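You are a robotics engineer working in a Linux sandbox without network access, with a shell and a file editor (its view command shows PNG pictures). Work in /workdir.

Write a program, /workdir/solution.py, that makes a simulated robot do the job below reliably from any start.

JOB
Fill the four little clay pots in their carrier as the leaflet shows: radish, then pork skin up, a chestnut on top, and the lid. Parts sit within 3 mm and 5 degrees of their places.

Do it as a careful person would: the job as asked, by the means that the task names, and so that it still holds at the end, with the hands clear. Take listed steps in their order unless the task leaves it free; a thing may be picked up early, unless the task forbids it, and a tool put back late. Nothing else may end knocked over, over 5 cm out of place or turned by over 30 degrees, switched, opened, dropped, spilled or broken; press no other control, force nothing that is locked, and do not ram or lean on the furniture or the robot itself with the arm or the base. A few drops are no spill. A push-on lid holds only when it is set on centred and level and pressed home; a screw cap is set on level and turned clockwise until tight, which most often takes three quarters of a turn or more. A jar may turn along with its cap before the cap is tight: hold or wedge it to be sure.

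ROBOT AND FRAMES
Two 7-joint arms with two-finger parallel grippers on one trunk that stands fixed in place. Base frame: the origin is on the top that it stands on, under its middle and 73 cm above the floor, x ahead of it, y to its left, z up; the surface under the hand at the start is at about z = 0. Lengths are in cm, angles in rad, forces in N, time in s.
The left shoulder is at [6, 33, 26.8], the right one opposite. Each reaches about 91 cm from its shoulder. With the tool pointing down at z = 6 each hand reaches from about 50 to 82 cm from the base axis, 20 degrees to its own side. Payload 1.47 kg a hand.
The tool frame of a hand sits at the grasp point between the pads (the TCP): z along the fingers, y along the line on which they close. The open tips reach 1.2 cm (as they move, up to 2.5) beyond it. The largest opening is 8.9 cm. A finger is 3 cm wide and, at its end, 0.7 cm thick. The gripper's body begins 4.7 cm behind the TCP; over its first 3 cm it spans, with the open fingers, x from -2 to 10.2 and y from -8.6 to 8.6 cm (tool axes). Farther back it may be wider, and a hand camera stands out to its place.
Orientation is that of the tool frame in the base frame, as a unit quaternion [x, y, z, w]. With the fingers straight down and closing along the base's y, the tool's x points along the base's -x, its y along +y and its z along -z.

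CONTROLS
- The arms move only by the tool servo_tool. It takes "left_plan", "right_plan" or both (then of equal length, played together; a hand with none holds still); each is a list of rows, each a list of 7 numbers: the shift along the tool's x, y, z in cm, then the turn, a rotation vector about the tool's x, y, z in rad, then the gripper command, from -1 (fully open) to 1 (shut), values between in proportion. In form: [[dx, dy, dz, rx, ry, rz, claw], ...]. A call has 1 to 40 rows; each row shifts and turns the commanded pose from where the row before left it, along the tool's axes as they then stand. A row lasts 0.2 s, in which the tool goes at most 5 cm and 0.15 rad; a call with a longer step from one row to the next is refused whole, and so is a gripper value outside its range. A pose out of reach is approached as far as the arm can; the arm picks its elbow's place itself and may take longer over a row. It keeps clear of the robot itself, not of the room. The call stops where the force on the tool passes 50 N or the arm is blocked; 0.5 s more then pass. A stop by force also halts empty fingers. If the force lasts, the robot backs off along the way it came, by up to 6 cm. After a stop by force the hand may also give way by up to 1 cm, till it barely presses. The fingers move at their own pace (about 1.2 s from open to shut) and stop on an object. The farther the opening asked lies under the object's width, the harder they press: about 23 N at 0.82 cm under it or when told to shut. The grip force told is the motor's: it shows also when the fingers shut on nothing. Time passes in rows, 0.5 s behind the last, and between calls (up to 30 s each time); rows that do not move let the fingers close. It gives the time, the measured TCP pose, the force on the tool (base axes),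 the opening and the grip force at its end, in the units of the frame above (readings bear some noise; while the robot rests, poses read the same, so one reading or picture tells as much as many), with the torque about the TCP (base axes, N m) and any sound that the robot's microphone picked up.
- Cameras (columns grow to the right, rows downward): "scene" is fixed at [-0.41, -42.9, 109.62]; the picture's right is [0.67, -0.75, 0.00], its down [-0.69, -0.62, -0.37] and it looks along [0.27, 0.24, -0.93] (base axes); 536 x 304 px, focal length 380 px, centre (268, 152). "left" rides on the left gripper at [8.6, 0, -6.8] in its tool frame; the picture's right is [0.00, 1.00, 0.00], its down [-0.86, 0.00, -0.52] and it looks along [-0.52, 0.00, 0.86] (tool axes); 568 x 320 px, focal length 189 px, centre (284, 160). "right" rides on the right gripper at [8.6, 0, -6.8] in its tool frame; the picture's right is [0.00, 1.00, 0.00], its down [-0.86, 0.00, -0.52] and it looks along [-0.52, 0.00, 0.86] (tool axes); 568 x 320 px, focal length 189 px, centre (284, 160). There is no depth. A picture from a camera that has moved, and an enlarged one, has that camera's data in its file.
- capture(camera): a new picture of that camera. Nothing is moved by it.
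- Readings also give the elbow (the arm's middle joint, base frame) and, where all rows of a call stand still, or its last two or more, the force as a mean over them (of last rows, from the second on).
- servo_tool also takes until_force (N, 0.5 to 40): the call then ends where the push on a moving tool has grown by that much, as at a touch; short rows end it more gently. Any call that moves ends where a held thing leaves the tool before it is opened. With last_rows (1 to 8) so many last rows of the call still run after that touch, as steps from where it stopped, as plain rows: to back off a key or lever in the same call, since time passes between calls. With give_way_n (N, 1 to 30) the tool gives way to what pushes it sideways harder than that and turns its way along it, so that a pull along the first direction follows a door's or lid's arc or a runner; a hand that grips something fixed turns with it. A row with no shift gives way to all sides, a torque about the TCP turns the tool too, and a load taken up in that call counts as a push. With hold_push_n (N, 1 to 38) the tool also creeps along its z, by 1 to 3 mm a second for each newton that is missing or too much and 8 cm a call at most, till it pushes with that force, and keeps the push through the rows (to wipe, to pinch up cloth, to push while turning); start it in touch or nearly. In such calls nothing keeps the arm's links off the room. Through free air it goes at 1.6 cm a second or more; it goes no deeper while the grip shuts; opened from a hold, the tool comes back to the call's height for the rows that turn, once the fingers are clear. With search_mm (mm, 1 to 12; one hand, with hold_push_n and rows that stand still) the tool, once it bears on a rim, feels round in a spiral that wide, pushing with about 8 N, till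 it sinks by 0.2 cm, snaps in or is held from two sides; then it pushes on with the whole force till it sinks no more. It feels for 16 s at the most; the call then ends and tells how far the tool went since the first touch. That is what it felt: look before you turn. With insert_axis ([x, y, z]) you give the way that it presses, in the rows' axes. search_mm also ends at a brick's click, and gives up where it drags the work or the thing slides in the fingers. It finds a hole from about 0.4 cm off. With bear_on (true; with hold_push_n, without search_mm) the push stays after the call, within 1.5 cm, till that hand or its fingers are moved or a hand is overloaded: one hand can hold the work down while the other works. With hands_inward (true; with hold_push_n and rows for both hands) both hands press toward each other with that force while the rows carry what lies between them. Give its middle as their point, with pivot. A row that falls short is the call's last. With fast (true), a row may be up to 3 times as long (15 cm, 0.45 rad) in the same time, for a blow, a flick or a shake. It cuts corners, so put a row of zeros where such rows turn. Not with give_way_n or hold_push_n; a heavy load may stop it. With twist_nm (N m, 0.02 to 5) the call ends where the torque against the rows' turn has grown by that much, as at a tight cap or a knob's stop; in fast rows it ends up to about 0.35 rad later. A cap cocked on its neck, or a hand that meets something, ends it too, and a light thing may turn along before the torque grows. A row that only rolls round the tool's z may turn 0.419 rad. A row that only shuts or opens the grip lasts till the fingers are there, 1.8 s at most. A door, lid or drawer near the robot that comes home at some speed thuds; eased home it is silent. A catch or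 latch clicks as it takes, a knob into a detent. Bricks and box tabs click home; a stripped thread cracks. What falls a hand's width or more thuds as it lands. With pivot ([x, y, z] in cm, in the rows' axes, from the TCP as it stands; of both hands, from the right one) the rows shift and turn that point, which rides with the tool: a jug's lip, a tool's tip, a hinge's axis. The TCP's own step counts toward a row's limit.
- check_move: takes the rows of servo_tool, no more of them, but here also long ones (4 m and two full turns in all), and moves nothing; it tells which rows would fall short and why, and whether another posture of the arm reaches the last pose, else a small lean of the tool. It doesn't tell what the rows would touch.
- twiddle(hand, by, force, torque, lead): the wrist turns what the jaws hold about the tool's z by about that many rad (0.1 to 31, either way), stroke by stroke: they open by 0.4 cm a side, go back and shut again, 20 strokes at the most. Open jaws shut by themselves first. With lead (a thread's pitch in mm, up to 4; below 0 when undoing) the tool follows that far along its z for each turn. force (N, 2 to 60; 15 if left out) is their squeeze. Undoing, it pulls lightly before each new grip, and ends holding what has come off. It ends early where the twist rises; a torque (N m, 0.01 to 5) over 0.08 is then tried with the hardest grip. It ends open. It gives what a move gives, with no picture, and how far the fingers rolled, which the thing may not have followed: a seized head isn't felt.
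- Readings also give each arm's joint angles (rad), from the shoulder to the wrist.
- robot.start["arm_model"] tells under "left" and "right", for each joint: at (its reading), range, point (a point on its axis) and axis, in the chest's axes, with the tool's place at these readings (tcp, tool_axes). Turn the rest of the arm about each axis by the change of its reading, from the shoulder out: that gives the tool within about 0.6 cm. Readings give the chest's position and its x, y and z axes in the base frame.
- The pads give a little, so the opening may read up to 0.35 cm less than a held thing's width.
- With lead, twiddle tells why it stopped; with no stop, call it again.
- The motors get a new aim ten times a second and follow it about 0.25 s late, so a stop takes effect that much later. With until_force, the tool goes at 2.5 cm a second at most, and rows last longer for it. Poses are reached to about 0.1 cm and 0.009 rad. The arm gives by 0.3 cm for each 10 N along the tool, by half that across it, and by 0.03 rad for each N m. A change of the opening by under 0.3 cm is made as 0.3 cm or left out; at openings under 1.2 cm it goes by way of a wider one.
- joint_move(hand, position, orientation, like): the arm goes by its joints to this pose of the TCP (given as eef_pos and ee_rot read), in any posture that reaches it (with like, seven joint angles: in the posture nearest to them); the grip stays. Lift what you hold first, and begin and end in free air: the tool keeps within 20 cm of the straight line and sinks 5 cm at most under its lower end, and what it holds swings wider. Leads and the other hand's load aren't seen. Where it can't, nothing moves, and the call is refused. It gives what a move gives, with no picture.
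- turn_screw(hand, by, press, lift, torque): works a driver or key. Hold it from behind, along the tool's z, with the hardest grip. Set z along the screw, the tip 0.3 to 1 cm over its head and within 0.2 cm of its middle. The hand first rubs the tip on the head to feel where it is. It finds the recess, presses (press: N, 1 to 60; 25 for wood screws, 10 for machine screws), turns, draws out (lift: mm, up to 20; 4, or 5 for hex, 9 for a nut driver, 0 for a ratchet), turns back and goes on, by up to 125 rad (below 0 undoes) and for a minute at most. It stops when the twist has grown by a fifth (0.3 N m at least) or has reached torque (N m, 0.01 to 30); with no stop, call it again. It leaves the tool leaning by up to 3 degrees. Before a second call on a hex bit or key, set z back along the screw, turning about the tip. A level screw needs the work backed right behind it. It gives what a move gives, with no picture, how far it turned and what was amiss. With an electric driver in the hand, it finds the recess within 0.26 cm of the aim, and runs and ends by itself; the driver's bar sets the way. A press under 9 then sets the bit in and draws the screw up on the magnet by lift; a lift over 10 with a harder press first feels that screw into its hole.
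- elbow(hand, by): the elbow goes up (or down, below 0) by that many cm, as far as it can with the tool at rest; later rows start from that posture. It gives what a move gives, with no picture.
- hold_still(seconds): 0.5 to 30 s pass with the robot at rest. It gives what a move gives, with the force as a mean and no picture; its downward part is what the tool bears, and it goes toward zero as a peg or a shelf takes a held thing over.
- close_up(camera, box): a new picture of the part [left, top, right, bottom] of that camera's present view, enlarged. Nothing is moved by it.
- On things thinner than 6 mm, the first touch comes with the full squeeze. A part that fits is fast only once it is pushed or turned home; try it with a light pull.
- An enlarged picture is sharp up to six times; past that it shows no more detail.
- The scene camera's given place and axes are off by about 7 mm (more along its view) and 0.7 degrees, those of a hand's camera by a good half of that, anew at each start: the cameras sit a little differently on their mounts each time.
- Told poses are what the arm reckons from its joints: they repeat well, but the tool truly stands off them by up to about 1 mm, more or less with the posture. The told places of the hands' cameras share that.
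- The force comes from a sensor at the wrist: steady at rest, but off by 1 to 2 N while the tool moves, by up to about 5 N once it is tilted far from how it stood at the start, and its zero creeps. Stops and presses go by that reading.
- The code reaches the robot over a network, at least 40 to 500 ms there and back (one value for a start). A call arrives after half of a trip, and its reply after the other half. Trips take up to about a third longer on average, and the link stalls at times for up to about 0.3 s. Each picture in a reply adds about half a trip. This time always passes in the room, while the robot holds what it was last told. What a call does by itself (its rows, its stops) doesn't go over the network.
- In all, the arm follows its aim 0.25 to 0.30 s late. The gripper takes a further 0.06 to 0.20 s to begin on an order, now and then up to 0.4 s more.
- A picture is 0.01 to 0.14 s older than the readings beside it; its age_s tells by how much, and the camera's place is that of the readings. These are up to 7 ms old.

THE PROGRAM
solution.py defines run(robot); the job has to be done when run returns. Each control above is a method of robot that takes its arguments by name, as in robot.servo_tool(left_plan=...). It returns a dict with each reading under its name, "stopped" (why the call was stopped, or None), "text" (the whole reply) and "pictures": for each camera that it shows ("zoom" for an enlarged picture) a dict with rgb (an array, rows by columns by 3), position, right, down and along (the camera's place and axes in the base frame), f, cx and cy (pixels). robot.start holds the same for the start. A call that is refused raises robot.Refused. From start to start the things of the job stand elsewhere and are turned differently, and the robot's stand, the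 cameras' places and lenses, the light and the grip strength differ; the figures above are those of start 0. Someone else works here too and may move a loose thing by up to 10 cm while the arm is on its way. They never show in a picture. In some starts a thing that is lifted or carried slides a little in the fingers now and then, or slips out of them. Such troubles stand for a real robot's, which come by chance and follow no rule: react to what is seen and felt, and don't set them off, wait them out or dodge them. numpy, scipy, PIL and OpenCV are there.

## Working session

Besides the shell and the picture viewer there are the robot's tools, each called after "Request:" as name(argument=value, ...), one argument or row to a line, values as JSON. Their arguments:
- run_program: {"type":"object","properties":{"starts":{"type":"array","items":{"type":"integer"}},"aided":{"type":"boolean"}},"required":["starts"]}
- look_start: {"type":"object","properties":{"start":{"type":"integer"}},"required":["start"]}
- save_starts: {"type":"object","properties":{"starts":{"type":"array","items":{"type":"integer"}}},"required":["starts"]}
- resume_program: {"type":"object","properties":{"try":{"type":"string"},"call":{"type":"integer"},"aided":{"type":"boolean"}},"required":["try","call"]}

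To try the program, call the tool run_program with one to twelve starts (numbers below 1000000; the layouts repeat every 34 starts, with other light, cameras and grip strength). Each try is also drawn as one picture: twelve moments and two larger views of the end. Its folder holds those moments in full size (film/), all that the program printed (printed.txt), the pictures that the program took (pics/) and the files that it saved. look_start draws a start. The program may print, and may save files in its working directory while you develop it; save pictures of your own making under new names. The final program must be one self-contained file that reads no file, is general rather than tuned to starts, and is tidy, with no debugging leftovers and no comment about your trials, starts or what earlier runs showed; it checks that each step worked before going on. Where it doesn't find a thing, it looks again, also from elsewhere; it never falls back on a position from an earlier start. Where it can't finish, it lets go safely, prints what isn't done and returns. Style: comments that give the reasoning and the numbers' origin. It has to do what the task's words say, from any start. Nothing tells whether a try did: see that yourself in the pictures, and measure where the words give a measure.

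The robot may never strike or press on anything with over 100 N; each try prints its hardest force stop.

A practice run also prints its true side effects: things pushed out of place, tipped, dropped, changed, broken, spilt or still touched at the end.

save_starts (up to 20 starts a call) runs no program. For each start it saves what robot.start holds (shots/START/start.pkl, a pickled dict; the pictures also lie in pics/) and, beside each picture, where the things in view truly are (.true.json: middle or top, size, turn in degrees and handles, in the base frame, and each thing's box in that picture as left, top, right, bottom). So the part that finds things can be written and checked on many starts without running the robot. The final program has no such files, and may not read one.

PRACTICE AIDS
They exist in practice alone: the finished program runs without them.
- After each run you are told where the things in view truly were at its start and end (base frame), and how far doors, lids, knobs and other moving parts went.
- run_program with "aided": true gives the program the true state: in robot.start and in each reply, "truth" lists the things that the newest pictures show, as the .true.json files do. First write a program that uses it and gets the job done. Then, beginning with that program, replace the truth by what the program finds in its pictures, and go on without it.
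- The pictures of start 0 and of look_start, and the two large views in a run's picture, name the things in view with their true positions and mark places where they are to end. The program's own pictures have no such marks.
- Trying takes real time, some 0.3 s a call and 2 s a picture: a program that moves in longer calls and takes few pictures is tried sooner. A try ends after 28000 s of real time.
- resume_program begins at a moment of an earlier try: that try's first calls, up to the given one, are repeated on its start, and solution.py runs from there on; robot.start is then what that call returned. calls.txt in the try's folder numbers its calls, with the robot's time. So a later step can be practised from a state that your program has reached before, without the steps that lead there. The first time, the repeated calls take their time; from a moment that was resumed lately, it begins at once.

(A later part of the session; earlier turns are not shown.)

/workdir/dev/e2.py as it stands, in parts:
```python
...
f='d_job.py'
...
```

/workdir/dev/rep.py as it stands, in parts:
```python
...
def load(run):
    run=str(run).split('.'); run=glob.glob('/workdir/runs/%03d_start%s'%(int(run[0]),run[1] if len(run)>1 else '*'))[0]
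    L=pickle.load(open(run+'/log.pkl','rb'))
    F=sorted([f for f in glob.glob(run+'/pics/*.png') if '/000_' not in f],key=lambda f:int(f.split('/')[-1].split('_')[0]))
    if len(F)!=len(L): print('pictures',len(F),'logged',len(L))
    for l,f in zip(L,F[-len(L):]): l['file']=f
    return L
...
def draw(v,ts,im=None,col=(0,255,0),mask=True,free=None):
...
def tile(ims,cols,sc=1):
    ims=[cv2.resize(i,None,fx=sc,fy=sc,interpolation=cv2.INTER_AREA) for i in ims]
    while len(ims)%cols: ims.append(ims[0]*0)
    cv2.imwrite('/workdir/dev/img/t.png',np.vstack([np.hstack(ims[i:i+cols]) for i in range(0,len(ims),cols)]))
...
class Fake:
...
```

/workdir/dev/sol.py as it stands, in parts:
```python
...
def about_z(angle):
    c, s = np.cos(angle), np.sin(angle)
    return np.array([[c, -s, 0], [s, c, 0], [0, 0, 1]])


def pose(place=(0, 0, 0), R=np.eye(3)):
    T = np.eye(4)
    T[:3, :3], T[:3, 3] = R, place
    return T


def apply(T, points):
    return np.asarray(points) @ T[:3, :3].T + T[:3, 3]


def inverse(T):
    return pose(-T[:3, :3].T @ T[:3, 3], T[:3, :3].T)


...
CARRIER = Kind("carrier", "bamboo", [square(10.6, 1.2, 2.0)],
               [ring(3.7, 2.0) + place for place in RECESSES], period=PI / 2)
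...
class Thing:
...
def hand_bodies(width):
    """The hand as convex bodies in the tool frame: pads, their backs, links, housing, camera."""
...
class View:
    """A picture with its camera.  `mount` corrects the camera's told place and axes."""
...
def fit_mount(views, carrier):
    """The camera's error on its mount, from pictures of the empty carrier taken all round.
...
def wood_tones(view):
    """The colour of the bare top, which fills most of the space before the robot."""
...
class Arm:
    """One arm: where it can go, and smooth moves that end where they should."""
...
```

View /workdir/dev/img/t.png

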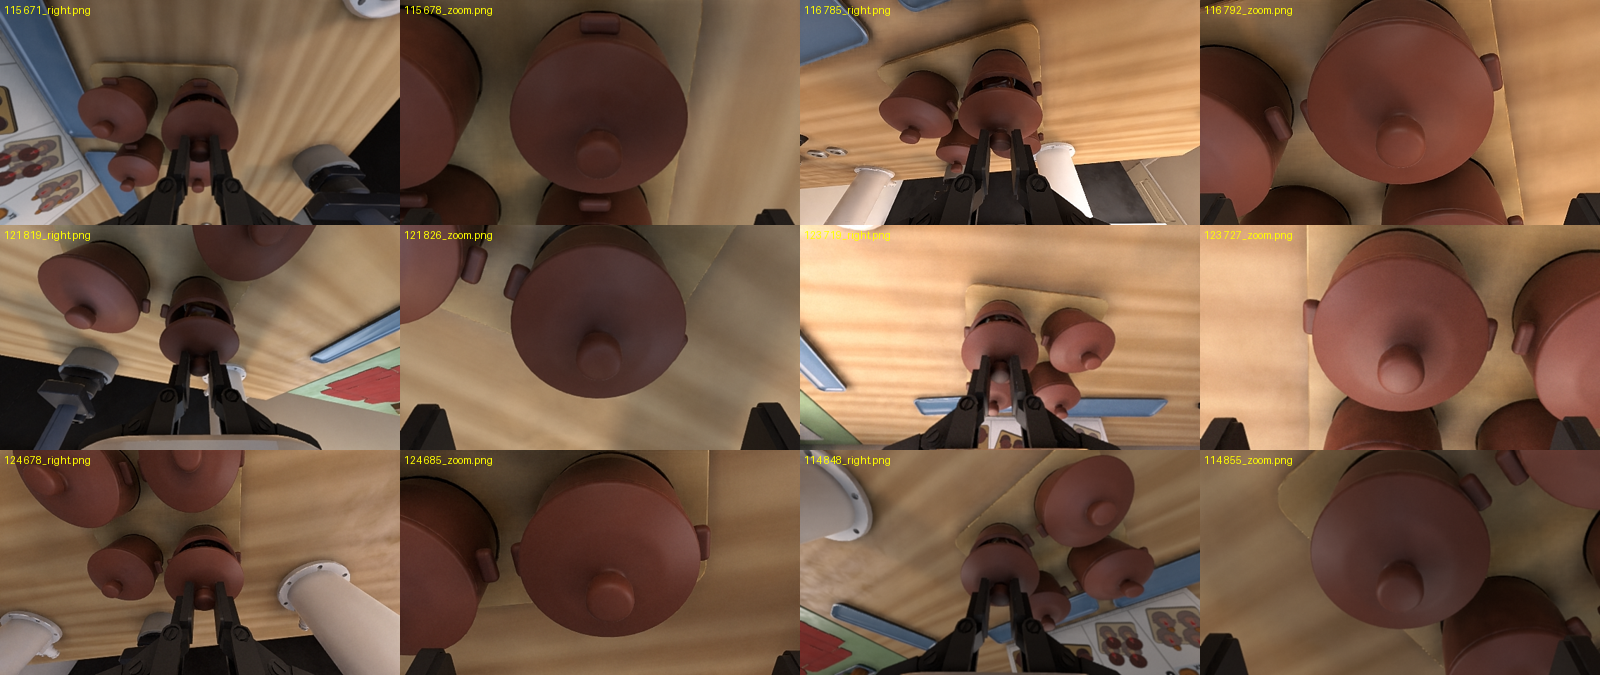

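Request:
run_program(
  starts=[5123,5124,5125,5126,5127,5128,5129,5130,5131,5132,5133,5134],
)

```text
start 5123: the program ran to its end; ended at 1185 s after 702 calls; force stops 0; side effects: none; picture: runs/061_start5123/film.png
truly, at the start (base frame, cm): bamboo carrier middle [32.3, -10.0, 1.0], turned -90.0 degrees; little clay pot middle [18.5, 7.8, 3.1], turned 5.0 degrees; radish round middle [48.0, 23.3, 1.3], turned -90.0 degrees; braised pork square middle [49.3, -9.6, 1.8], turned -86.0 degrees; glazed chestnut middle [28.2, -49.1, 1.4], turned -90.0 degrees; little clay lid middle [19.1, -28.4, 1.9], turned -75.0 degrees; little clay pot middle [16.6, 23.0, 3.1], turned -164.0 degrees; radish round middle [48.0, 16.1, 1.3], turned -90.0 degrees; braised pork square middle [49.3, -16.2, 1.8], turned -96.0 degrees; glazed chestnut middle [34.1, -49.2, 1.4], turned -40.0 degrees; little clay lid middle [33.9, -61.1, 1.9], turned -98.0 degrees; little clay pot middle [33.4, 8.0, 3.1], turned 2.0 degrees; radish round middle [48.0, 8.9, 1.3], turned -90.0 degrees; braised pork square middle [49.3, -22.8, 1.8], turned -88.0 degrees; glazed chestnut middle [40.1, -49.1, 1.4], turned 10.0 degrees; little clay lid middle [32.4, -36.2, 1.9], turned -111.0 degrees
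truly, at the end (base frame, cm): bamboo carrier middle [32.3, -10.0, 1.0], turned -90.0 degrees; little clay pot middle [37.5, -15.3, 4.1], turned 90.0 degrees; radish round middle [37.6, -4.9, 2.4], turned -124.0 degrees; braised pork square middle [27.1, -15.2, 4.4], turned -90.0 degrees; little clay lid middle [37.5, -4.9, 8.5], turned -51.0 degrees; little clay pot middle [37.5, -4.8, 4.1], turned 90.0 degrees; radish round middle [27.2, -4.7, 2.4], turned -131.0 degrees; braised pork square middle [27.2, -4.7, 4.4], turned -91.0 degrees; little clay lid middle [37.4, -15.4, 8.5], turned -23.0 degrees; little clay pot middle [27.2, -4.7, 4.1], turned 89.0 degrees; radish round middle [37.5, -15.3, 2.4], turned -119.0 degrees; braised pork square middle [37.5, -4.8, 4.4], turned -91.0 degrees; little clay lid middle [27.1, -4.7, 8.5], turned -50.0 degrees; little clay pot middle [27.1, -15.2, 4.1], turned -91.0 degrees; braised pork square middle [37.5, -15.3, 4.4], turned -90.0 degrees
All four pots are filled and lidded.

start 5124: the program ran to its end; ended at 1228 s after 691 calls; force stops 0; side effects: none; picture: runs/061_start5124/film.png
truly, at the start (base frame, cm): bamboo carrier middle [30.1, -10.1, 1.0], turned -96.0 degrees; radish round middle [48.0, 23.3, 1.3], turned -90.0 degrees; braised pork square middle [48.4, -9.2, 1.8], turned -86.0 degrees; glazed chestnut middle [25.1, -49.3, 1.4], turned -86.0 degrees; little clay lid middle [16.6, -27.4, 1.9], turned 91.0 degrees; little clay pot middle [8.5, 16.9, 3.1], turned 55.0 degrees; radish round middle [48.0, 16.1, 1.3], turned -90.0 degrees; braised pork square middle [48.4, -15.8, 1.8], turned -96.0 degrees; glazed chestnut middle [31.0, -49.0, 1.4], turned -36.0 degrees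; little clay lid middle [61.8, -39.7, 1.9], turned 51.0 degrees; little clay pot middle [36.3, 11.8, 3.1], turned -2.0 degrees; radish round middle [48.0, 8.9, 1.3], turned -90.0 degrees; braised pork square middle [48.3, -22.4, 1.8], turned -88.0 degrees; glazed chestnut middle [37.0, -48.5, 1.4], turned 14.0 degrees; little clay lid middle [27.9, -32.2, 1.9], turned -69.0 degrees; little clay pot middle [31.2, 25.0, 3.1], turned -128.0 degrees
truly, at the end (base frame, cm): bamboo carrier middle [30.1, -10.1, 1.0], turned -96.0 degrees; little clay pot middle [34.7, -15.8, 4.1], turned 84.0 degrees; radish round middle [35.8, -5.5, 2.4], turned -129.0 degrees; braised pork square middle [24.3, -14.6, 4.4], turned -96.0 degrees; little clay lid middle [35.8, -5.5, 8.5], turned 109.0 degrees; little clay pot middle [35.8, -5.4, 4.1], turned -96.0 degrees; radish round middle [25.4, -4.3, 2.4], turned -129.0 degrees; braised pork square middle [25.4, -4.3, 4.4], turned -6.0 degrees; little clay lid middle [24.3, -14.7, 8.5], turned 114.0 degrees; little clay pot middle [24.4, -14.7, 4.1], turned -96.0 degrees; radish round middle [34.7, -15.9, 2.4], turned -116.0 degrees; braised pork square middle [35.7, -5.5, 4.4], turned -96.0 degrees; little clay pot middle [25.5, -4.4, 4.1], turned 84.0 degrees; radish round middle [24.4, -14.7, 2.4], turned -125.0 degrees; little clay lid middle [34.8, -15.8, 8.5], turned 75.0 degrees
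All four pots are filled and lidded.

start 5125: the program ran to its end; ended at 2242 s after 1410 calls; force stops 0; side effects: none; picture: runs/061_start5125/film.png
truly, at the start (base frame, cm): bamboo carrier middle [31.7, -10.8, 1.0], turned -88.0 degrees; little clay pot middle [24.0, 9.5, 3.1], turned -27.0 degrees; radish round middle [48.0, 23.3, 1.3], turned -90.0 degrees; braised pork square middle [49.1, -8.1, 1.8], turned -87.0 degrees; glazed chestnut middle [19.2, -53.1, 1.4], turned -86.0 degrees; little clay lid middle [24.9, -28.6, 1.9], turned -75.0 degrees; little clay pot middle [8.6, 13.0, 3.1], turned 41.0 degrees; radish round middle [48.0, 16.1, 1.3], turned -90.0 degrees; braised pork square middle [49.0, -14.7, 1.8], turned -97.0 degrees; glazed chestnut middle [25.1, -52.8, 1.4], turned -36.0 degrees; little clay lid middle [20.9, -42.1, 1.9], turned -95.0 degrees; little clay pot middle [36.4, 7.6, 3.1], turned 3.0 degrees; radish round middle [48.0, 8.9, 1.3], turned -90.0 degrees; braised pork square middle [48.9, -21.3, 1.8], turned -89.0 degrees; glazed chestnut middle [31.1, -52.3, 1.4], turned 14.0 degrees; little clay lid middle [38.7, -32.4, 1.9], turned -85.0 degrees
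truly, at the end (base frame, cm): bamboo carrier middle [31.7, -10.8, 1.0], turned -88.0 degrees; little clay pot middle [36.9, -15.9, 4.1], turned -89.0 degrees; radish round middle [36.6, -5.5, 2.4], turned -127.0 degrees; braised pork square middle [36.8, -15.9, 4.4], turned -88.0 degrees; little clay lid middle [36.5, -5.4, 8.8], turned -22.0 degrees; little clay pot middle [36.5, -5.4, 4.1], turned 91.0 degrees; radish round middle [26.2, -5.9, 2.4], turned -129.0 degrees; braised pork square middle [26.3, -6.0, 4.4], turned -89.0 degrees; little clay lid middle [36.8, -15.9, 8.5], turned -20.0 degrees; little clay pot middle [26.6, -16.3, 4.1], turned -89.0 degrees; radish round middle [37.0, -15.8, 2.4], turned -120.0 degrees; braised pork square middle [26.5, -16.2, 4.4], turned -88.0 degrees; little clay lid middle [26.2, -5.9, 8.5], turned -33.0 degrees; little clay pot middle [26.2, -5.9, 4.1], turned -89.0 degrees; radish round middle [26.6, -16.3, 2.4], turned -124.0 degrees; little clay lid middle [26.7, -16.3, 8.5], turned -76.0 degrees
Trying again: the pictures of the carrier do not agree
Trying again: the pictures of the carrier do not agree
Trying again: the pictures of the carrier do not agree
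Trying again: the pictures of the carrier do not agree
Trying again: the pictures of the carrier do not agree
Trying again: the pictures of the carrier do not agree
Trying again: the pictures of the carrier do not agree
Trying again: the pictures of the carrier do not agree
Trying again: the pictures of the carrier do not agree
Trying again: the pot does not lie as it seemed to
Trying again: the carrier is not where it was
Trying again: the fingers met something on their way to the chestnut
Trying again: the fingers met something on their way to the chestnut
Trying again: the fingers met something on their way to the chestnut
Trying again: the fingers met something on their way to the chestnut
Not done: a chestnut stays 0.39 cm, 0.04 rad off.
Not done: a chestnut stays 0.43 cm, 0.02 rad off.
Not done: a lid stays 0.04 cm, 0.00 rad off.
All four pots are filled and lidded.

start 5126: the program ran to its end; ended at 1342 s after 863 calls; force stops 0; side effects: none; picture: runs/061_start5126/film.png
truly, at the start (base frame, cm): bamboo carrier middle [24.2, -19.2, 1.0], turned -87.0 degrees; little clay pot middle [15.3, -1.5, 3.1], turned -10.0 degrees; radish round middle [43.0, 13.3, 1.3], turned -90.0 degrees; braised pork square middle [44.3, -19.6, 1.8], turned -86.0 degrees; glazed chestnut middle [29.9, -57.6, 1.4], turned -87.0 degrees; little clay lid middle [17.6, -36.8, 1.9], turned -103.0 degrees; little clay pot middle [10.3, 10.9, 3.1], turned 77.0 degrees; radish round middle [43.0, 6.1, 1.3], turned -90.0 degrees; braised pork square middle [44.3, -26.2, 1.8], turned -96.0 degrees; glazed chestnut middle [35.8, -57.3, 1.4], turned -37.0 degrees; little clay lid middle [17.5, -50.4, 1.9], turned -20.0 degrees; little clay pot middle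 [31.5, 0.7, 3.1], turned 0.0 degrees; radish round middle [43.0, -1.1, 1.3], turned -90.0 degrees; braised pork square middle [44.3, -32.8, 1.8], turned -88.0 degrees; glazed chestnut middle [41.8, -56.8, 1.4], turned 13.0 degrees; little clay lid middle [17.6, -68.5, 1.9], turned 147.0 degrees
truly, at the end (base frame, cm): bamboo carrier middle [24.2, -19.2, 1.0], turned -87.0 degrees; little clay pot middle [29.6, -24.2, 4.1], turned 93.0 degrees; radish round middle [29.0, -13.7, 2.4], turned -129.0 degrees; braised pork square middle [18.7, -14.3, 4.4], turned -87.0 degrees; little clay lid middle [29.1, -13.8, 8.5], turned -54.0 degrees; little clay pot middle [29.2, -13.8, 4.1], turned 93.0 degrees; radish round middle [29.5, -24.1, 2.4], turned -123.0 degrees; braised pork square middle [19.3, -24.8, 4.4], turned 2.0 degrees; little clay lid middle [29.5, -24.1, 8.5], turned 57.0 degrees; little clay pot middle [19.4, -24.7, 4.1], turned -87.0 degrees; radish round middle [18.7, -14.3, 2.4], turned -124.0 degrees; little clay lid middle [19.4, -24.8, 8.5], turned -113.0 degrees; little clay pot middle [18.8, -14.4, 4.1], turned -87.0 degrees; radish round middle [19.4, -24.7, 2.4], turned -119.0 degrees; little clay lid middle [18.7, -14.4, 8.5], turned 159.0 degrees
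Trying again: the left arm did not get there (stopped in row 6 (left hand): the held thing left the tool; the commanded pose is now the measured one)
Trying again: the pot slipped out of the fingers
Held up: the left arm did not get there (None)
Trying again: the radish slipped out of the fingers
Trying again: the radish slipped out of the fingers
All four pots are filled and lidded.

start 5127: the program ran to its end; ended at 1068 s after 673 calls; force stops 0; side effects: none; picture: runs/061_start5127/film.png
truly, at the start (base frame, cm): bamboo carrier middle [25.6, -4.2, 1.0], turned -91.0 degrees; little clay pot middle [13.5, 12.6, 3.1], turned -6.0 degrees; radish round middle [43.0, 28.3, 1.3], turned -90.0 degrees; braised pork square middle [44.3, -4.6, 1.8], turned -86.0 degrees; glazed chestnut middle [20.9, -44.6, 1.4], turned -90.0 degrees; little clay pot middle [17.4, 24.2, 3.1], turned -88.0 degrees; radish round middle [43.0, 21.1, 1.3], turned -90.0 degrees; braised pork square middle [44.3, -11.2, 1.8], turned -96.0 degrees; glazed chestnut middle [26.9, -44.7, 1.4], turned -40.0 degrees; little clay pot middle [29.5, 13.3, 3.1], turned -5.0 degrees; radish round middle [43.0, 13.9, 1.3], turned -90.0 degrees; braised pork square middle [44.3, -17.8, 1.8], turned -88.0 degrees; glazed chestnut middle [32.9, -44.6, 1.4], turned 10.0 degrees; little clay lid middle [33.0, -32.2, 1.9], turned -104.0 degrees; little clay pot middle [31.8, 27.2, 3.1], turned -2.0 degrees; radish round middle [43.0, 6.7, 1.3], turned -90.0 degrees
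truly, at the end (base frame, cm): bamboo carrier middle [25.6, -4.2, 1.0], turned -91.0 degrees; little clay pot middle [30.7, -9.5, 4.1], turned 90.0 degrees; radish round middle [30.9, 0.8, 2.4], turned -135.0 degrees; braised pork square middle [20.4, 1.0, 4.4], turned -91.0 degrees; little clay lid middle [30.8, 0.8, 8.5], turned -64.0 degrees; little clay pot middle [30.8, 0.8, 4.1], turned -91.0 degrees; radish round middle [20.4, 0.9, 2.4], turned -141.0 degrees; braised pork square middle [20.3, -9.4, 4.4], turned -90.0 degrees; little clay lid middle [30.6, -9.4, 8.5], turned -48.0 degrees; little clay pot middle [20.3, -9.3, 4.1], turned 90.0 degrees; radish round middle [30.6, -9.5, 2.4], turned -118.0 degrees; little clay lid middle [20.4, 1.0, 8.5], turned -38.0 degrees; little clay pot middle [20.4, 1.0, 4.1], turned -91.0 degrees; radish round middle [20.2, -9.4, 2.4], turned -124.0 degrees; little clay lid middle [20.3, -9.3, 8.5], turned 156.0 degrees; red cake box right front ear middle [5.2, -72.6, 0.2], turned to -0.0 degrees (shut 90.0, open 0.0)
truly, parts that move: red cake box right front ear turns from 90 (shut) to 0 (open) degrees: -0 at the start, -0 to -0 on the way, -0 at the end
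All four pots are filled and lidded.

start 5128: the program ran to its end; ended at 1268 s after 678 calls; force stops 0; side effects: none; picture: runs/061_start5128/film.png
truly, at the start (base frame, cm): bamboo carrier middle [25.8, -15.2, 1.0], turned -81.0 degrees; little clay pot middle [18.5, 6.2, 3.1], turned -2.0 degrees; radish round middle [43.0, 18.3, 1.3], turned -90.0 degrees; braised pork square middle [43.6, -20.2, 1.8], turned -87.0 degrees; glazed chestnut middle [20.9, -54.6, 1.4], turned -90.0 degrees; little clay lid middle [17.9, -36.8, 1.9], turned -79.0 degrees; little clay pot middle [11.5, 18.7, 3.1], turned -35.0 degrees; radish round middle [43.0, 11.1, 1.3], turned -90.0 degrees; braised pork square middle [43.6, -26.8, 1.8], turned -97.0 degrees; glazed chestnut middle [26.9, -54.7, 1.4], turned -40.0 degrees; little clay lid middle [16.2, -66.3, 1.9], turned -158.0 degrees; little clay pot middle [31.9, 2.5, 3.1], turned 1.0 degrees; radish round middle [43.0, 3.9, 1.3], turned -90.0 degrees; braised pork square middle [43.5, -33.4, 1.8], turned -89.0 degrees; glazed chestnut middle [32.9, -54.6, 1.4], turned 10.0 degrees; little clay lid middle [31.5, -33.4, 1.9], turned -88.0 degrees
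truly, at the end (base frame, cm): bamboo carrier middle [25.8, -15.2, 1.0], turned -81.0 degrees; little clay pot middle [31.7, -19.6, 4.1], turned 99.0 degrees; radish round middle [30.1, -9.2, 2.4], turned -130.0 degrees; braised pork square middle [19.8, -11.0, 4.4], turned -81.0 degrees; little clay lid middle [30.2, -9.3, 8.5], turned -16.0 degrees; little clay pot middle [30.2, -9.2, 4.1], turned 99.0 degrees; radish round middle [31.7, -19.5, 2.4], turned -125.0 degrees; braised pork square middle [21.5, -21.1, 4.4], turned -81.0 degrees; little clay lid middle [21.6, -21.2, 8.5], turned -48.0 degrees; little clay pot middle [21.5, -21.2, 4.1], turned -81.0 degrees; radish round middle [19.9, -10.9, 2.4], turned -126.0 degrees; little clay lid middle [19.9, -10.9, 8.5], turned -29.0 degrees; little clay pot middle [19.9, -10.9, 4.1], turned 99.0 degrees; little clay lid middle [31.7, -19.7, 8.5], turned -56.0 degrees; red cake box right front ear middle [5.2, -82.6, 0.2], turned to -0.0 degrees (shut 90.0, open 0.0)
truly, parts that move: red cake box right front ear turns from 90 (shut) to 0 (open) degrees: -0 at the start, -0 to -0 on the way, -0 at the end
All four pots are filled and lidded.

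start 5129: the program ran to its end; ended at 1214 s after 709 calls; force stops 0; side effects: none; picture: runs/061_start5129/film.png
truly, at the start (base frame, cm): bamboo carrier middle [26.2, -19.6, 1.0], turned -85.0 degrees; little clay pot middle [18.9, 0.9, 3.1], turned 16.0 degrees; radish round middle [43.0, 13.3, 1.3], turned -90.0 degrees; braised pork square middle [42.8, -17.4, 1.8], turned -86.0 degrees; glazed chestnut middle [27.4, -59.4, 1.4], turned -93.0 degrees; little clay lid middle [19.8, -39.1, 1.9], turned -88.0 degrees; little clay pot middle [15.5, 13.5, 3.1], turned -103.0 degrees; radish round middle [43.0, 6.1, 1.3], turned -90.0 degrees; braised pork square middle [42.8, -24.0, 1.8], turned -96.0 degrees; glazed chestnut middle [33.3, -59.8, 1.4], turned -43.0 degrees; little clay lid middle [16.3, -52.5, 1.9], turned -67.0 degrees; little clay pot middle [32.3, -1.3, 3.1], turned 0.0 degrees; radish round middle [43.0, -1.1, 1.3], turned -90.0 degrees; braised pork square middle [42.8, -30.6, 1.8], turned -88.0 degrees; glazed chestnut middle [39.3, -60.0, 1.4], turned 7.0 degrees; little clay lid middle [33.1, -39.4, 1.9], turned -91.0 degrees
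truly, at the end (base frame, cm): bamboo carrier middle [26.2, -19.6, 1.0], turned -85.0 degrees; little clay pot middle [31.8, -24.3, 4.1], turned 95.0 degrees; radish round middle [30.8, -14.0, 2.4], turned -123.0 degrees; braised pork square middle [21.5, -25.2, 4.4], turned 5.0 degrees; little clay pot middle [30.8, -13.9, 4.1], turned -85.0 degrees; radish round middle [31.9, -24.3, 2.4], turned -120.0 degrees; braised pork square middle [20.6, -14.8, 4.4], turned -85.0 degrees; little clay lid middle [31.9, -24.3, 8.5], turned 14.0 degrees; little clay pot middle [21.4, -25.3, 4.1], turned -85.0 degrees; radish round middle [20.5, -15.0, 2.4], turned -119.0 degrees; little clay pot middle [20.5, -14.9, 4.1], turned -85.0 degrees; radish round middle [21.5, -25.3, 2.4], turned -114.0 degrees; little clay lid middle [21.4, -25.3, 8.5], turned -30.0 degrees
All four pots are filled and lidded.

start 5130: the program ran to its end; ended at 1497 s after 974 calls; force stops 0; side effects: none; picture: runs/061_start5130/film.png
truly, at the start (base frame, cm): bamboo carrier middle [28.5, -4.4, 1.0], turned -94.0 degrees; little clay pot middle [23.8, 14.1, 3.1], turned -20.0 degrees; radish round middle [48.0, 28.3, 1.3], turned -90.0 degrees; braised pork square middle [48.4, -5.7, 1.8], turned -89.0 degrees; glazed chestnut middle [20.3, -51.0, 1.4], turned -76.0 degrees; little clay lid middle [23.2, -30.6, 1.9], turned -59.0 degrees; little clay pot middle [23.3, 28.3, 3.1], turned -110.0 degrees; radish round middle [48.0, 21.1, 1.3], turned -90.0 degrees; braised pork square middle [48.1, -12.3, 1.8], turned -99.0 degrees; glazed chestnut middle [26.1, -49.6, 1.4], turned -26.0 degrees; little clay lid middle [57.7, -40.2, 1.9], turned -83.0 degrees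; little clay pot middle [36.9, 13.3, 3.1], turned 0.0 degrees; radish round middle [48.0, 13.9, 1.3], turned -90.0 degrees; braised pork square middle [47.8, -18.9, 1.8], turned -91.0 degrees; glazed chestnut middle [31.9, -48.1, 1.4], turned 24.0 degrees; little clay lid middle [35.7, -22.2, 1.9], turned -86.0 degrees
truly, at the end (base frame, cm): bamboo carrier middle [28.5, -4.4, 1.0], turned -93.0 degrees; little clay pot middle [33.4, -9.9, 4.1], turned -93.0 degrees; braised pork square middle [23.5, 1.2, 4.4], turned -4.0 degrees; little clay lid middle [33.9, 0.5, 8.5], turned -11.0 degrees; little clay pot middle [33.9, 0.4, 4.1], turned -93.0 degrees; braised pork square middle [23.0, -9.3, 4.4], turned -93.0 degrees; glazed chestnut middle [22.9, -9.1, 6.6], turned -95.0 degrees; little clay lid middle [33.4, -9.9, 8.5], turned -35.0 degrees; little clay pot middle [23.0, -9.3, 4.1], turned -94.0 degrees; braised pork square middle [33.8, 0.5, 4.4], turned -95.0 degrees; glazed chestnut middle [33.8, 0.6, 6.6], turned -96.0 degrees; little clay lid middle [23.5, 1.2, 8.5], turned -42.0 degrees; little clay pot middle [23.5, 1.1, 4.1], turned 86.0 degrees; braised pork square middle [33.3, -10.0, 4.4], turned -94.0 degrees; glazed chestnut middle [23.4, 1.2, 6.6], turned -95.0 degrees; little clay lid middle [23.1, -9.2, 8.5], turned 43.0 degrees
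Trying again: the pot does not lie as it seemed to
Trying again: found no way to look at the chestnut
Trying again: the chestnut does not lie as it seemed to
Trying again: found no way to look at the chestnut
All four pots are filled and lidded.

start 5131: the program ran to its end; ended at 1079 s after 717 calls; force stops 0; side effects: none; picture: runs/061_start5131/film.png
truly, at the start (base frame, cm): bamboo carrier middle [30.5, -19.7, 1.0], turned -89.0 degrees; radish round middle [48.0, 13.3, 1.3], turned -90.0 degrees; braised pork square middle [48.3, -19.3, 1.8], turned -86.0 degrees; glazed chestnut middle [19.4, -64.9, 1.4], turned -80.0 degrees; little clay lid middle [21.4, -38.3, 1.9], turned -82.0 degrees; little clay pot middle [13.8, 16.2, 3.1], turned 19.0 degrees; radish round middle [48.0, 6.1, 1.3], turned -90.0 degrees; braised pork square middle [48.4, -25.9, 1.8], turned -96.0 degrees; glazed chestnut middle [25.3, -63.9, 1.4], turned -30.0 degrees; little clay lid middle [32.9, -51.1, 1.9], turned -97.0 degrees; little clay pot middle [36.6, -1.0, 3.1], turned 7.0 degrees; radish round middle [48.0, -1.1, 1.3], turned -90.0 degrees; braised pork square middle [48.4, -32.5, 1.8], turned -88.0 degrees; glazed chestnut middle [31.1, -62.7, 1.4], turned 20.0 degrees; little clay lid middle [36.1, -38.7, 1.9], turned -93.0 degrees; little clay pot middle [37.3, 13.7, 3.1], turned 7.0 degrees
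truly, at the end (base frame, cm): bamboo carrier middle [30.5, -19.7, 1.0], turned -89.0 degrees; little clay pot middle [35.7, -24.8, 4.1], turned 91.0 degrees; radish round middle [35.7, -14.4, 2.4], turned -123.0 degrees; braised pork square middle [25.3, -24.9, 4.4], turned -89.0 degrees; little clay lid middle [35.6, -14.4, 8.5], turned -24.0 degrees; little clay pot middle [35.7, -14.4, 4.1], turned 91.0 degrees; radish round middle [25.1, -14.5, 2.4], turned -126.0 degrees; braised pork square middle [25.1, -14.5, 4.4], turned -89.0 degrees; little clay lid middle [25.3, -24.9, 8.5], turned -41.0 degrees; little clay pot middle [25.3, -25.0, 4.1], turned 91.0 degrees; radish round middle [35.7, -24.8, 2.4], turned -116.0 degrees; braised pork square middle [35.6, -14.4, 4.4], turned -88.0 degrees; little clay pot middle [25.1, -14.6, 4.1], turned -89.0 degrees; little clay lid middle [35.7, -24.8, 8.5], turned 56.0 degrees
All four pots are filled and lidded.

start 5132: the program ran to its end; ended at 1147 s after 692 calls; force stops 0; side effects: none; picture: runs/061_start5132/film.png
truly, at the start (base frame, cm): bamboo carrier middle [29.8, -10.9, 1.0], turned -89.0 degrees; little clay pot middle [25.0, 8.1, 3.1], turned 14.0 degrees; radish round middle [48.0, 23.3, 1.3], turned -90.0 degrees; braised pork square middle [49.3, -9.6, 1.8], turned -86.0 degrees; glazed chestnut middle [29.0, -51.6, 1.4], turned -99.0 degrees; little clay lid middle [26.9, -27.8, 1.9], turned -89.0 degrees; radish round middle [48.0, 16.1, 1.3], turned -90.0 degrees; braised pork square middle [49.3, -16.2, 1.8], turned -96.0 degrees; glazed chestnut middle [34.9, -52.6, 1.4], turned -49.0 degrees; little clay lid middle [30.3, -41.1, 1.9], turned -11.0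 degrees; little clay pot middle [37.8, 9.4, 3.1], turned -3.0 degrees; radish round middle [48.0, 8.9, 1.3], turned -90.0 degrees; braised pork square middle [49.3, -22.8, 1.8], turned -88.0 degrees; glazed chestnut middle [40.8, -53.5, 1.4], turned 1.0 degrees; little clay lid middle [39.7, -27.6, 1.9], turned -90.0 degrees; little clay pot middle [29.8, 24.0, 3.1], turned -1.0 degrees
truly, at the end (base frame, cm): bamboo carrier middle [29.8, -10.9, 1.0], turned -89.0 degrees; little clay pot middle [35.1, -16.0, 4.1], turned 91.0 degrees; radish round middle [34.9, -5.5, 2.4], turned -128.0 degrees; braised pork square middle [24.7, -16.2, 4.4], turned -89.0 degrees; little clay lid middle [34.9, -5.7, 8.5], turned -60.0 degrees; little clay pot middle [34.8, -5.6, 4.1], turned 91.0 degrees; radish round middle [24.5, -5.8, 2.4], turned -134.0 degrees; little clay lid middle [35.2, -16.0, 8.5], turned 37.0 degrees; little clay pot middle [24.6, -16.2, 4.1], turned -89.0 degrees; radish round middle [35.1, -16.0, 2.4], turned -118.0 degrees; little clay lid middle [24.5, -5.8, 8.5], turned -43.0 degrees; little clay pot middle [24.5, -5.8, 4.1], turned -89.0 degrees; radish round middle [24.8, -16.3, 2.4], turned -124.0 degrees; little clay lid middle [24.7, -16.2, 8.5], turned -140.0 degrees
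Trying again: the pot does not lie as it seemed to
All four pots are filled and lidded.

start 5133: the program ran to its end; ended at 1105 s after 716 calls; force stops 0; side effects: none; picture: runs/061_start5133/film.png
truly, at the start (base frame, cm): bamboo carrier middle [30.4, -9.4, 1.0], turned -85.0 degrees; little clay pot middle [25.3, 8.5, 3.1], turned -10.0 degrees; radish round middle [48.0, 23.3, 1.3], turned -90.0 degrees; braised pork square middle [47.9, -9.9, 1.8], turned -88.0 degrees; glazed chestnut middle [32.0, -55.8, 1.4], turned -69.0 degrees; little clay lid middle [18.8, -26.9, 1.9], turned -96.0 degrees; little clay pot middle [6.0, 14.6, 3.1], turned -34.0 degrees; radish round middle [48.0, 16.1, 1.3], turned -90.0 degrees; braised pork square middle [47.6, -16.5, 1.8], turned -98.0 degrees; glazed chestnut middle [37.5, -53.7, 1.4], turned -19.0 degrees; little clay lid middle [18.3, -40.0, 1.9], turned -153.0 degrees; little clay pot middle [37.2, 10.0, 3.1], turned -1.0 degrees; radish round middle [48.0, 8.9, 1.3], turned -90.0 degrees; braised pork square middle [47.4, -23.1, 1.8], turned -90.0 degrees; glazed chestnut middle [43.0, -51.5, 1.4], turned 31.0 degrees; little clay lid middle [35.2, -29.1, 1.9], turned -88.0 degrees
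truly, at the end (base frame, cm): bamboo carrier middle [30.4, -9.4, 1.0], turned -85.0 degrees; little clay pot middle [36.0, -14.1, 4.1], turned -85.0 degrees; radish round middle [35.1, -3.8, 2.4], turned -129.0 degrees; braised pork square middle [24.8, -4.6, 4.4], turned -85.0 degrees; little clay lid middle [35.0, -3.8, 8.5], turned -74.0 degrees; little clay pot middle [35.1, -3.7, 4.1], turned 95.0 degrees; radish round middle [35.9, -14.1, 2.4], turned -127.0 degrees; braised pork square middle [25.7, -15.1, 4.4], turned -85.0 degrees; little clay lid middle [35.9, -14.1, 8.5], turned -88.0 degrees; little clay pot middle [25.6, -15.1, 4.1], turned -84.0 degrees; radish round middle [24.7, -4.7, 2.4], turned -122.0 degrees; little clay lid middle [24.7, -4.7, 8.5], turned -39.0 degrees; little clay pot middle [24.7, -4.7, 4.1], turned 95.0 degrees; little clay lid middle [25.7, -15.1, 8.5], turned -37.0 degrees
All four pots are filled and lidded.

start 5134: the program ran to its end; ended at 1083 s after 690 calls; force stops 0; side effects: none; picture: runs/061_start5134/film.png
truly, at the start (base frame, cm): bamboo carrier middle [30.2, -19.1, 1.0], turned -93.0 degrees; little clay pot middle [18.1, 0.3, 3.1], turned -44.0 degrees; radish round middle [48.0, 13.3, 1.3], turned -90.0 degrees; braised pork square middle [49.0, -22.6, 1.8], turned -86.0 degrees; glazed chestnut middle [26.3, -60.3, 1.4], turned -95.0 degrees; little clay lid middle [27.1, -36.9, 1.9], turned -88.0 degrees; little clay pot middle [13.6, 15.4, 3.1], turned 54.0 degrees; radish round middle [48.0, 6.1, 1.3], turned -90.0 degrees; braised pork square middle [49.0, -29.2, 1.8], turned -96.0 degrees; glazed chestnut middle [32.2, -60.9, 1.4], turned -45.0 degrees;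 little clay lid middle [16.8, -37.2, 1.9], turned -93.0 degrees; little clay pot middle [37.3, 0.1, 3.1], turned 10.0 degrees; radish round middle [48.0, -1.1, 1.3], turned -90.0 degrees; braised pork square middle [49.0, -35.8, 1.8], turned -88.0 degrees; glazed chestnut middle [38.1, -61.3, 1.4], turned 5.0 degrees; little clay lid middle [39.1, -36.1, 1.9], turned -89.0 degrees
truly, at the end (base frame, cm): bamboo carrier middle [30.2, -19.1, 1.0], turned -93.0 degrees; little clay pot middle [35.3, -24.6, 4.1], turned -93.0 degrees; radish round middle [35.8, -14.2, 2.4], turned -121.0 degrees; braised pork square middle [25.3, -13.7, 4.4], turned -93.0 degrees; little clay lid middle [35.7, -14.3, 8.5], turned -46.0 degrees; little clay pot middle [35.7, -14.2, 4.1], turned 88.0 degrees; radish round middle [25.3, -13.6, 2.4], turned -127.0 degrees; little clay lid middle [35.2, -24.7, 8.5], turned -47.0 degrees; little clay pot middle [24.8, -24.1, 4.1], turned 87.0 degrees; radish round middle [35.3, -24.6, 2.4], turned -112.0 degrees; little clay lid middle [25.3, -13.7, 8.5], turned -39.0 degrees; little clay pot middle [25.3, -13.8, 4.1], turned -93.0 degrees; radish round middle [24.7, -24.1, 2.4], turned -119.0 degrees; little clay lid middle [24.8, -24.2, 8.5], turned -56.0 degrees
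Trying again: the pork does not lie as it seemed to
All four pots are filled and lidded.
```

```bash
cd /workdir/runs/061_start5125; ls pics/*.png | head -80 | xargs -n1 basename | tr '\n' ' '; cat pics/$(ls pics | grep zoom.json | head -1); echo; head -60 calls.txt | tr '\n' ';'; cat /workdir/dev/rep.py
```

```text
000_left.png 000_right.png 000_scene.png 013_left.png 017_left.png 021_left.png 024_zoom.png 028_zoom.png 032_zoom.png 035_zoom.png 039_zoom.png 043_zoom.png 046_left.png 050_left.png 062_right.png 067_zoom.png 072_zoom.png 076_zoom.png 079_zoom.png 083_zoom.png 086_zoom.png 090_right.png 094_zoom.png 097_zoom.png 1002_zoom.png 100_zoom.png 1010_zoom.png 1013_right.png 1020_zoom.png 1025_zoom.png 1031_zoom.png 1037_zoom.png 1043_zoom.png 1049_zoom.png 104_zoom.png 1052_right.png 1059_zoom.png 1067_zoom.png 1070_right.png 1077_zoom.png 1086_zoom.png 1089_right.png 108_zoom.png 1096_zoom.png 1104_zoom.png 1107_right.png 1114_zoom.png 111_zoom.png 1120_zoom.png 1123_right.png 1130_zoom.png 1133_right.png 1137_zoom.png 1141_zoom.png 1147_zoom.png 114_zoom.png 1150_right.png 1158_zoom.png 1164_zoom.png 1170_zoom.png 1178_zoom.png 1181_right.png 1188_zoom.png 118_zoom.png 1191_right.png 1195_zoom.png 1198_zoom.png 1203_zoom.png 1206_right.png 1213_zoom.png 1216_zoom.png 1221_zoom.png 1224_right.png 122_right.png 1231_zoom.png 1234_zoom.png 1239_zoom.png 1242_right.png 1249_zoom.png 1252_zoom.png {"position": [15.84, 0.5, 28.39], "right": [0.2316, 0.9729, 0.0021], "down": [0.8316, -0.1991, 0.5186], "along": [0.5049, -0.1184, -0.8551], "f": 512.6, "cx": 396.8, "cy": 128.7, "age_s": 0.027}
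1 1.5 s servo_tool;2 3.8 s servo_tool;3 4.1 s check_move;4 10.1 s servo_tool;5 12.9 s joint_move;6 13.2 s check_move;7 17.3 s servo_tool;8 18.9 s joint_move;9 19.2 s check_move;10 21.3 s servo_tool;11 21.6 s capture;12 22.6 s check_move;13 25.7 s servo_tool;14 25.9 s capture;15 26.4 s check_move;16 28.9 s servo_tool;17 29.2 s capture;18 30.5 s check_move;19 32.9 s servo_tool;20 33.2 s close_up;21 33.7 s check_move;22 38.9 s servo_tool;23 39.2 s close_up;24 39.7 s check_move;25 44.9 s servo_tool;26 45.2 s close_up;27 45.8 s check_move;28 48.2 s servo_tool;29 48.5 s close_up;30 49.0 s check_move;31 52.0 s servo_tool;32 52.3 s close_up;33 52.8 s check_move;34 58.1 s servo_tool;35 58.4 s close_up;36 59.4 s check_move;37 62.8 s servo_tool;38 63.1 s capture;39 63.6 s check_move;40 66.3 s servo_tool;41 66.6 s capture;42 67.4 s check_move;43 72.7 s servo_tool;44 74.5 s joint_move;45 74.8 s check_move;46 78.9 s servo_tool;47 80.5 s joint_move;48 80.9 s check_move;49 88.2 s servo_tool;50 88.5 s capture;51 90.6 s elbow;52 90.9 s check_move;53 98.8 s servo_tool;54 99.0 s close_up;55 101.4 s elbow;56 101.7 s check_move;57 104.7 s servo_tool;58 105.0 s close_up;59 105.5 s check_move;60 110.7 s servo_tool;import sys,pickle,glob,numpy as np,cv2
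sys.path.insert(0,'/workdir/dev')
from sol import *
def load(run):
    run=str(run).split('.'); run=glob.glob('/workdir/runs/%03d_start%s'%(int(run[0]),run[1] if len(run)>1 else '*'))[0]
    L=pickle.load(open(run+'/log.pkl','rb'))
    F=sorted([f for f in glob.glob(run+'/pics/*.png') if '/000_' not in f],key=lambda f:int(f.split('/')[-1].split('_')[0]))
    if len(F)!=len(L): print('pictures',len(F),'logged',len(L))
    for l,f in zip(L,F[-len(L):]): l['file']=f
    return L
K={k.name:k for k in STEPS+[CARRIER]}
def view(l,mount=None):
    pic=dict(l['pic'],rgb=cv2.imread(l['file'])[...,::-1].copy())
    v=View(pic,l['mount'] if mount is None else mount,l['wood'],[apply(l['T'],b) for b in hand_bodies(l['width'])[:6]]); v.rgb=pic['rgb']; return v
def things(l): return [Thing(K[n],T,s) for n,T,s in l['things']]
def draw(v,ts,im=None,col=(0,255,0),mask=True,free=None):
    if im is None:
        im=v.rgb[...,::-1].copy()
        if mask: im[cv2.morphologyEx(v.free,cv2.MORPH_GRADIENT,np.ones((2,2)))>0]=(255,128,0)
    for t in ts:
        if v.local(t.middle)[2]<1: continue
        p,n,i=outline(t.kind,t.T,v,v.free if free is None else free)
        if len(p)==0: continue
        for u in v.project(apply(t.T,p)): cv2.circle(im,(int(round(u[0])),int(round(u[1]))),int(v.focal>200),col,-1)
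    return im
def tile(ims,cols,sc=1):
    ims=[cv2.resize(i,None,fx=sc,fy=sc,interpolation=cv2.INTER_AREA) for i in ims]
    while len(ims)%cols: ims.append(ims[0]*0)
    cv2.imwrite('/workdir/dev/img/t.png',np.vstack([np.hstack(ims[i:i+cols]) for i in range(0,len(ims),cols)]))
def show(t): return '%s(%.2f,%.2f,%.2f|%.0f t%.0f s%.2f)' % (t.kind.name, *t.T[:3, 3], np.degrees(yaw_of(t.T)), np.degrees(tilt_of(t.T)), t.score)
class Fake:
    class Refused(Exception): pass
    def __init__(s,start): s.start=pickle.load(open('/workdir/shots/%d/start.pkl'%(start%34),'rb')); s.n=0; s.time=0
exec(open('/workdir/dev/thaw.py').read())
def job_at(run,n):
    r,st=str(run).split('.'); S=pickle.load(open(glob.glob('/workdir/runs/%03d_start%s'%(int(r),st))[0]+'/states.pkl','rb'))
    return _thaw(S[max(k for k in S if k<=n)],Fake(int(st)))
if __name__=='__main__':
    # rep.py run cols scale n1 n2 ... : pictures with the model as it stood at the next picture
    L=load(sys.argv[1]); ims=[]
    for n in sys.argv[4:]:
        i=min(range(len(L)),key=lambda i:abs(L[i]['n']-int(n))); l=L[i]; v=view(l); nx=L[min(i+2,len(L)-1)]
        ts=things(nx)
        if l['load']: ts.append(Thing(K[l['load'][0]],l['T']@l['load'][1]))
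        im=draw(v,ts); cv2.putText(im,str(l['n']),(3,16),0,0.6,(0,255,255),2); ims.append(im)
    tile(ims,int(sys.argv[2]),float(sys.argv[3]))
```

View /workdir/runs/061_start5125/film.png

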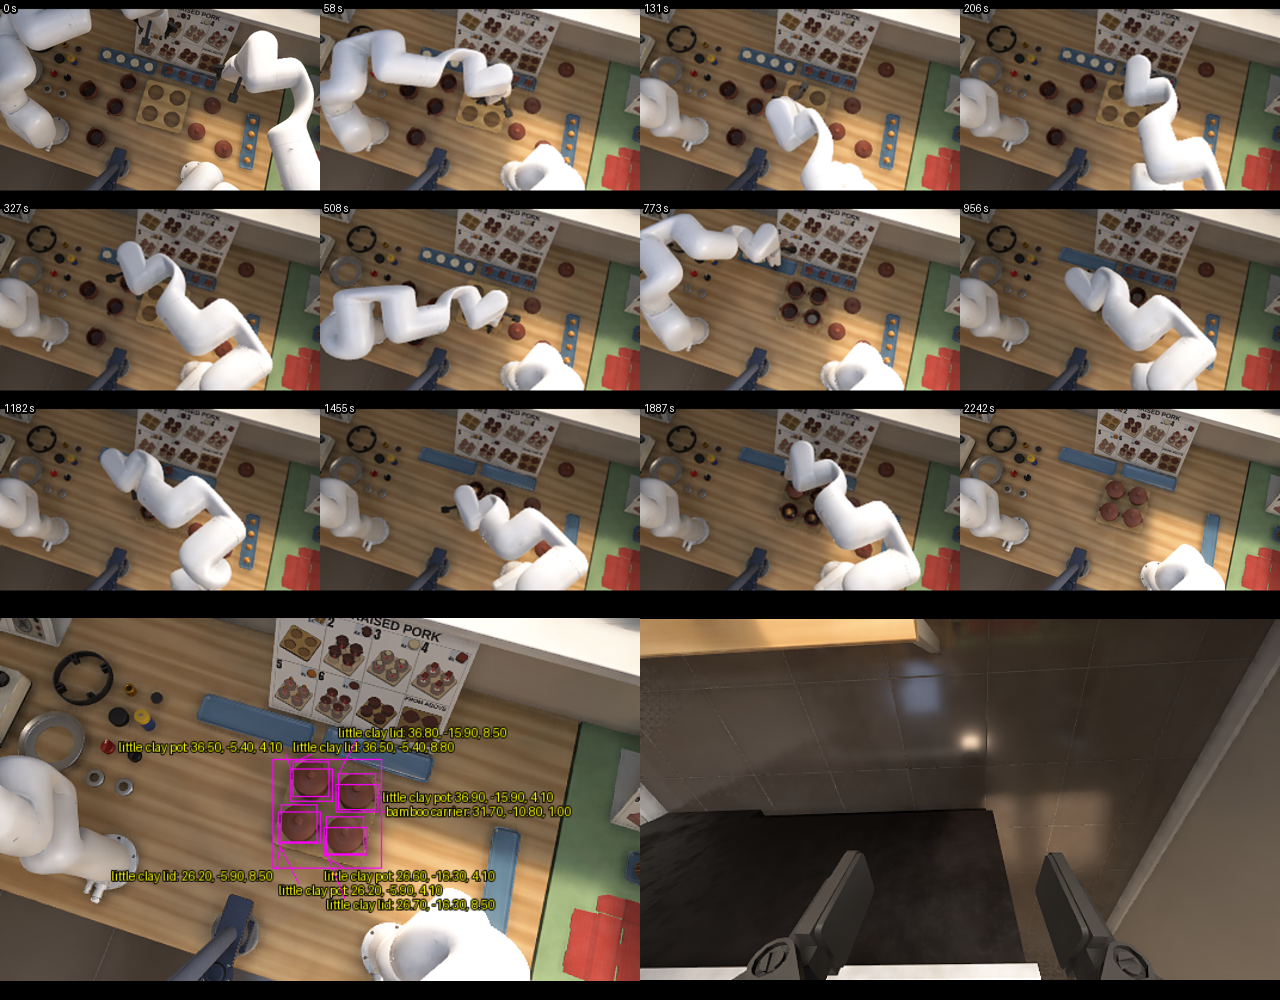

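```bash
cd /workdir/dev; cat src/*.py > sol.py; cat > fin.py <<'EOF'
from rep import *
import json,os
def files(run):
    r,s=str(run).split('.'); d='/workdir/runs/%03d_start%s/pics'%(int(r),s)
    return {int(os.path.basename(f).split('_')[0]):f for f in glob.glob(d+'/*.png') if '/000_' not in f}
_S=pickle.load(open('/workdir/shots/0/start.pkl','rb'))
_eye=Arm(Fake(0),'right').eye
def fview(f,mount=np.zeros(6),wood=None,width=8.9):
    pic=json.load(open(f[:-4]+'.json')); pic['rgb']=cv2.imread(f)[...,::-1].copy()
    v0=View(pic,mount,0)
    if wood is None: wood=wood_tones(v0)
    T=v0.told@inverse(_eye)
    v=View(pic,mount,wood,[apply(T,b) for b in hand_bodies(width)[:6]]); v.rgb=pic['rgb']; v.wood=wood; return v
EOF
cat > t52.py <<'EOF'
from fin import *
F=files('61.5125'); ns=sorted(F); print([(n,F[n].split('_')[-1][0]) for n in ns if n<420])
car=Thing(CARRIER,pose((31.7,-10.8,0),about_z(np.radians(-88))))
w=fview(F[62]).wood; print(w, fview(F[13]).wood)
vs=[fview(F[n],wood=w) for n in (67,72,76,79,83,86)]
m,T,share=fit_mount(vs,car); print(np.round(m,4),T[:2,3],share)
ims=[draw(v,[Thing(CARRIER,T)]) for v in vs]
ims+=[fview(F[62]).rgb[...,::-1].copy()]
ims+=[cv2.cvtColor((v.colours['bamboo']*255).astype('u1'),cv2.COLOR_GRAY2BGR) for v in vs[:2]]
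tile(ims,3,0.9)
EOF
python3 t52.py
```

```text
[(13, 'l'), (17, 'l'), (21, 'l'), (24, 'z'), (28, 'z'), (32, 'z'), (35, 'z'), (39, 'z'), (43, 'z'), (46, 'l'), (50, 'l'), (62, 'r'), (67, 'z'), (72, 'z'), (76, 'z'), (79, 'z'), (83, 'z'), (86, 'z'), (90, 'r'), (94, 'z'), (97, 'z'), (100, 'z'), (104, 'z'), (108, 'z'), (111, 'z'), (114, 'z'), (118, 'z'), (122, 'r'), (125, 'z'), (128, 'z'), (132, 'z'), (135, 'z'), (139, 'z'), (142, 'z'), (145, 'z'), (149, 'z'), (152, 'r'), (155, 'z'), (158, 'z'), (162, 'z'), (165, 'z'), (169, 'z'), (172, 'z'), (175, 'z'), (179, 'z'), (182, 'r'), (185, 'z'), (189, 'z'), (193, 'z'), (196, 'z'), (199, 'z'), (203, 'z'), (206, 'z'), (209, 'z'), (212, 'r'), (216, 'z'), (219, 'z'), (222, 'z'), (225, 'z'), (229, 'z'), (232, 'z'), (235, 'z'), (238, 'z'), (242, 'r'), (245, 'z'), (248, 'z'), (251, 'z'), (254, 'z'), (258, 'z'), (261, 'z'), (264, 'z'), (267, 'z'), (270, 'r'), (274, 'z'), (277, 'z'), (280, 'z'), (283, 'z'), (286, 'z'), (290, 'z'), (293, 'z'), (296, 'z'), (299, 'r'), (303, 'z'), (306, 'z'), (309, 'z'), (312, 'z'), (315, 'z'), (318, 'z'), (322, 'z'), (325, 'z'), (328, 'r'), (331, 'z'), (334, 'z'), (337, 'z'), (341, 'z'), (344, 'z'), (347, 'z'), (350, 'z'), (353, 'z'), (357, 'r'), (360, 'r'), (371, 'l'), (375, 'z'), (378, 'z'), (383, 'z'), (387, 'l'), (393, 'z'), (396, 'z'), (399, 'l'), (402, 'z'), (407, 'z'), (412, 'z'), (415, 'l')]
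[-0.12800479 -0.6689484   4.704017  ] [-0.10731845 -0.5750865   4.516321  ]
[ 0.1532 -0.5474  0.1484  0.0014  0.0072 -0.0172] [ 31.64421331 -10.58013479] 0.779869659666908
```

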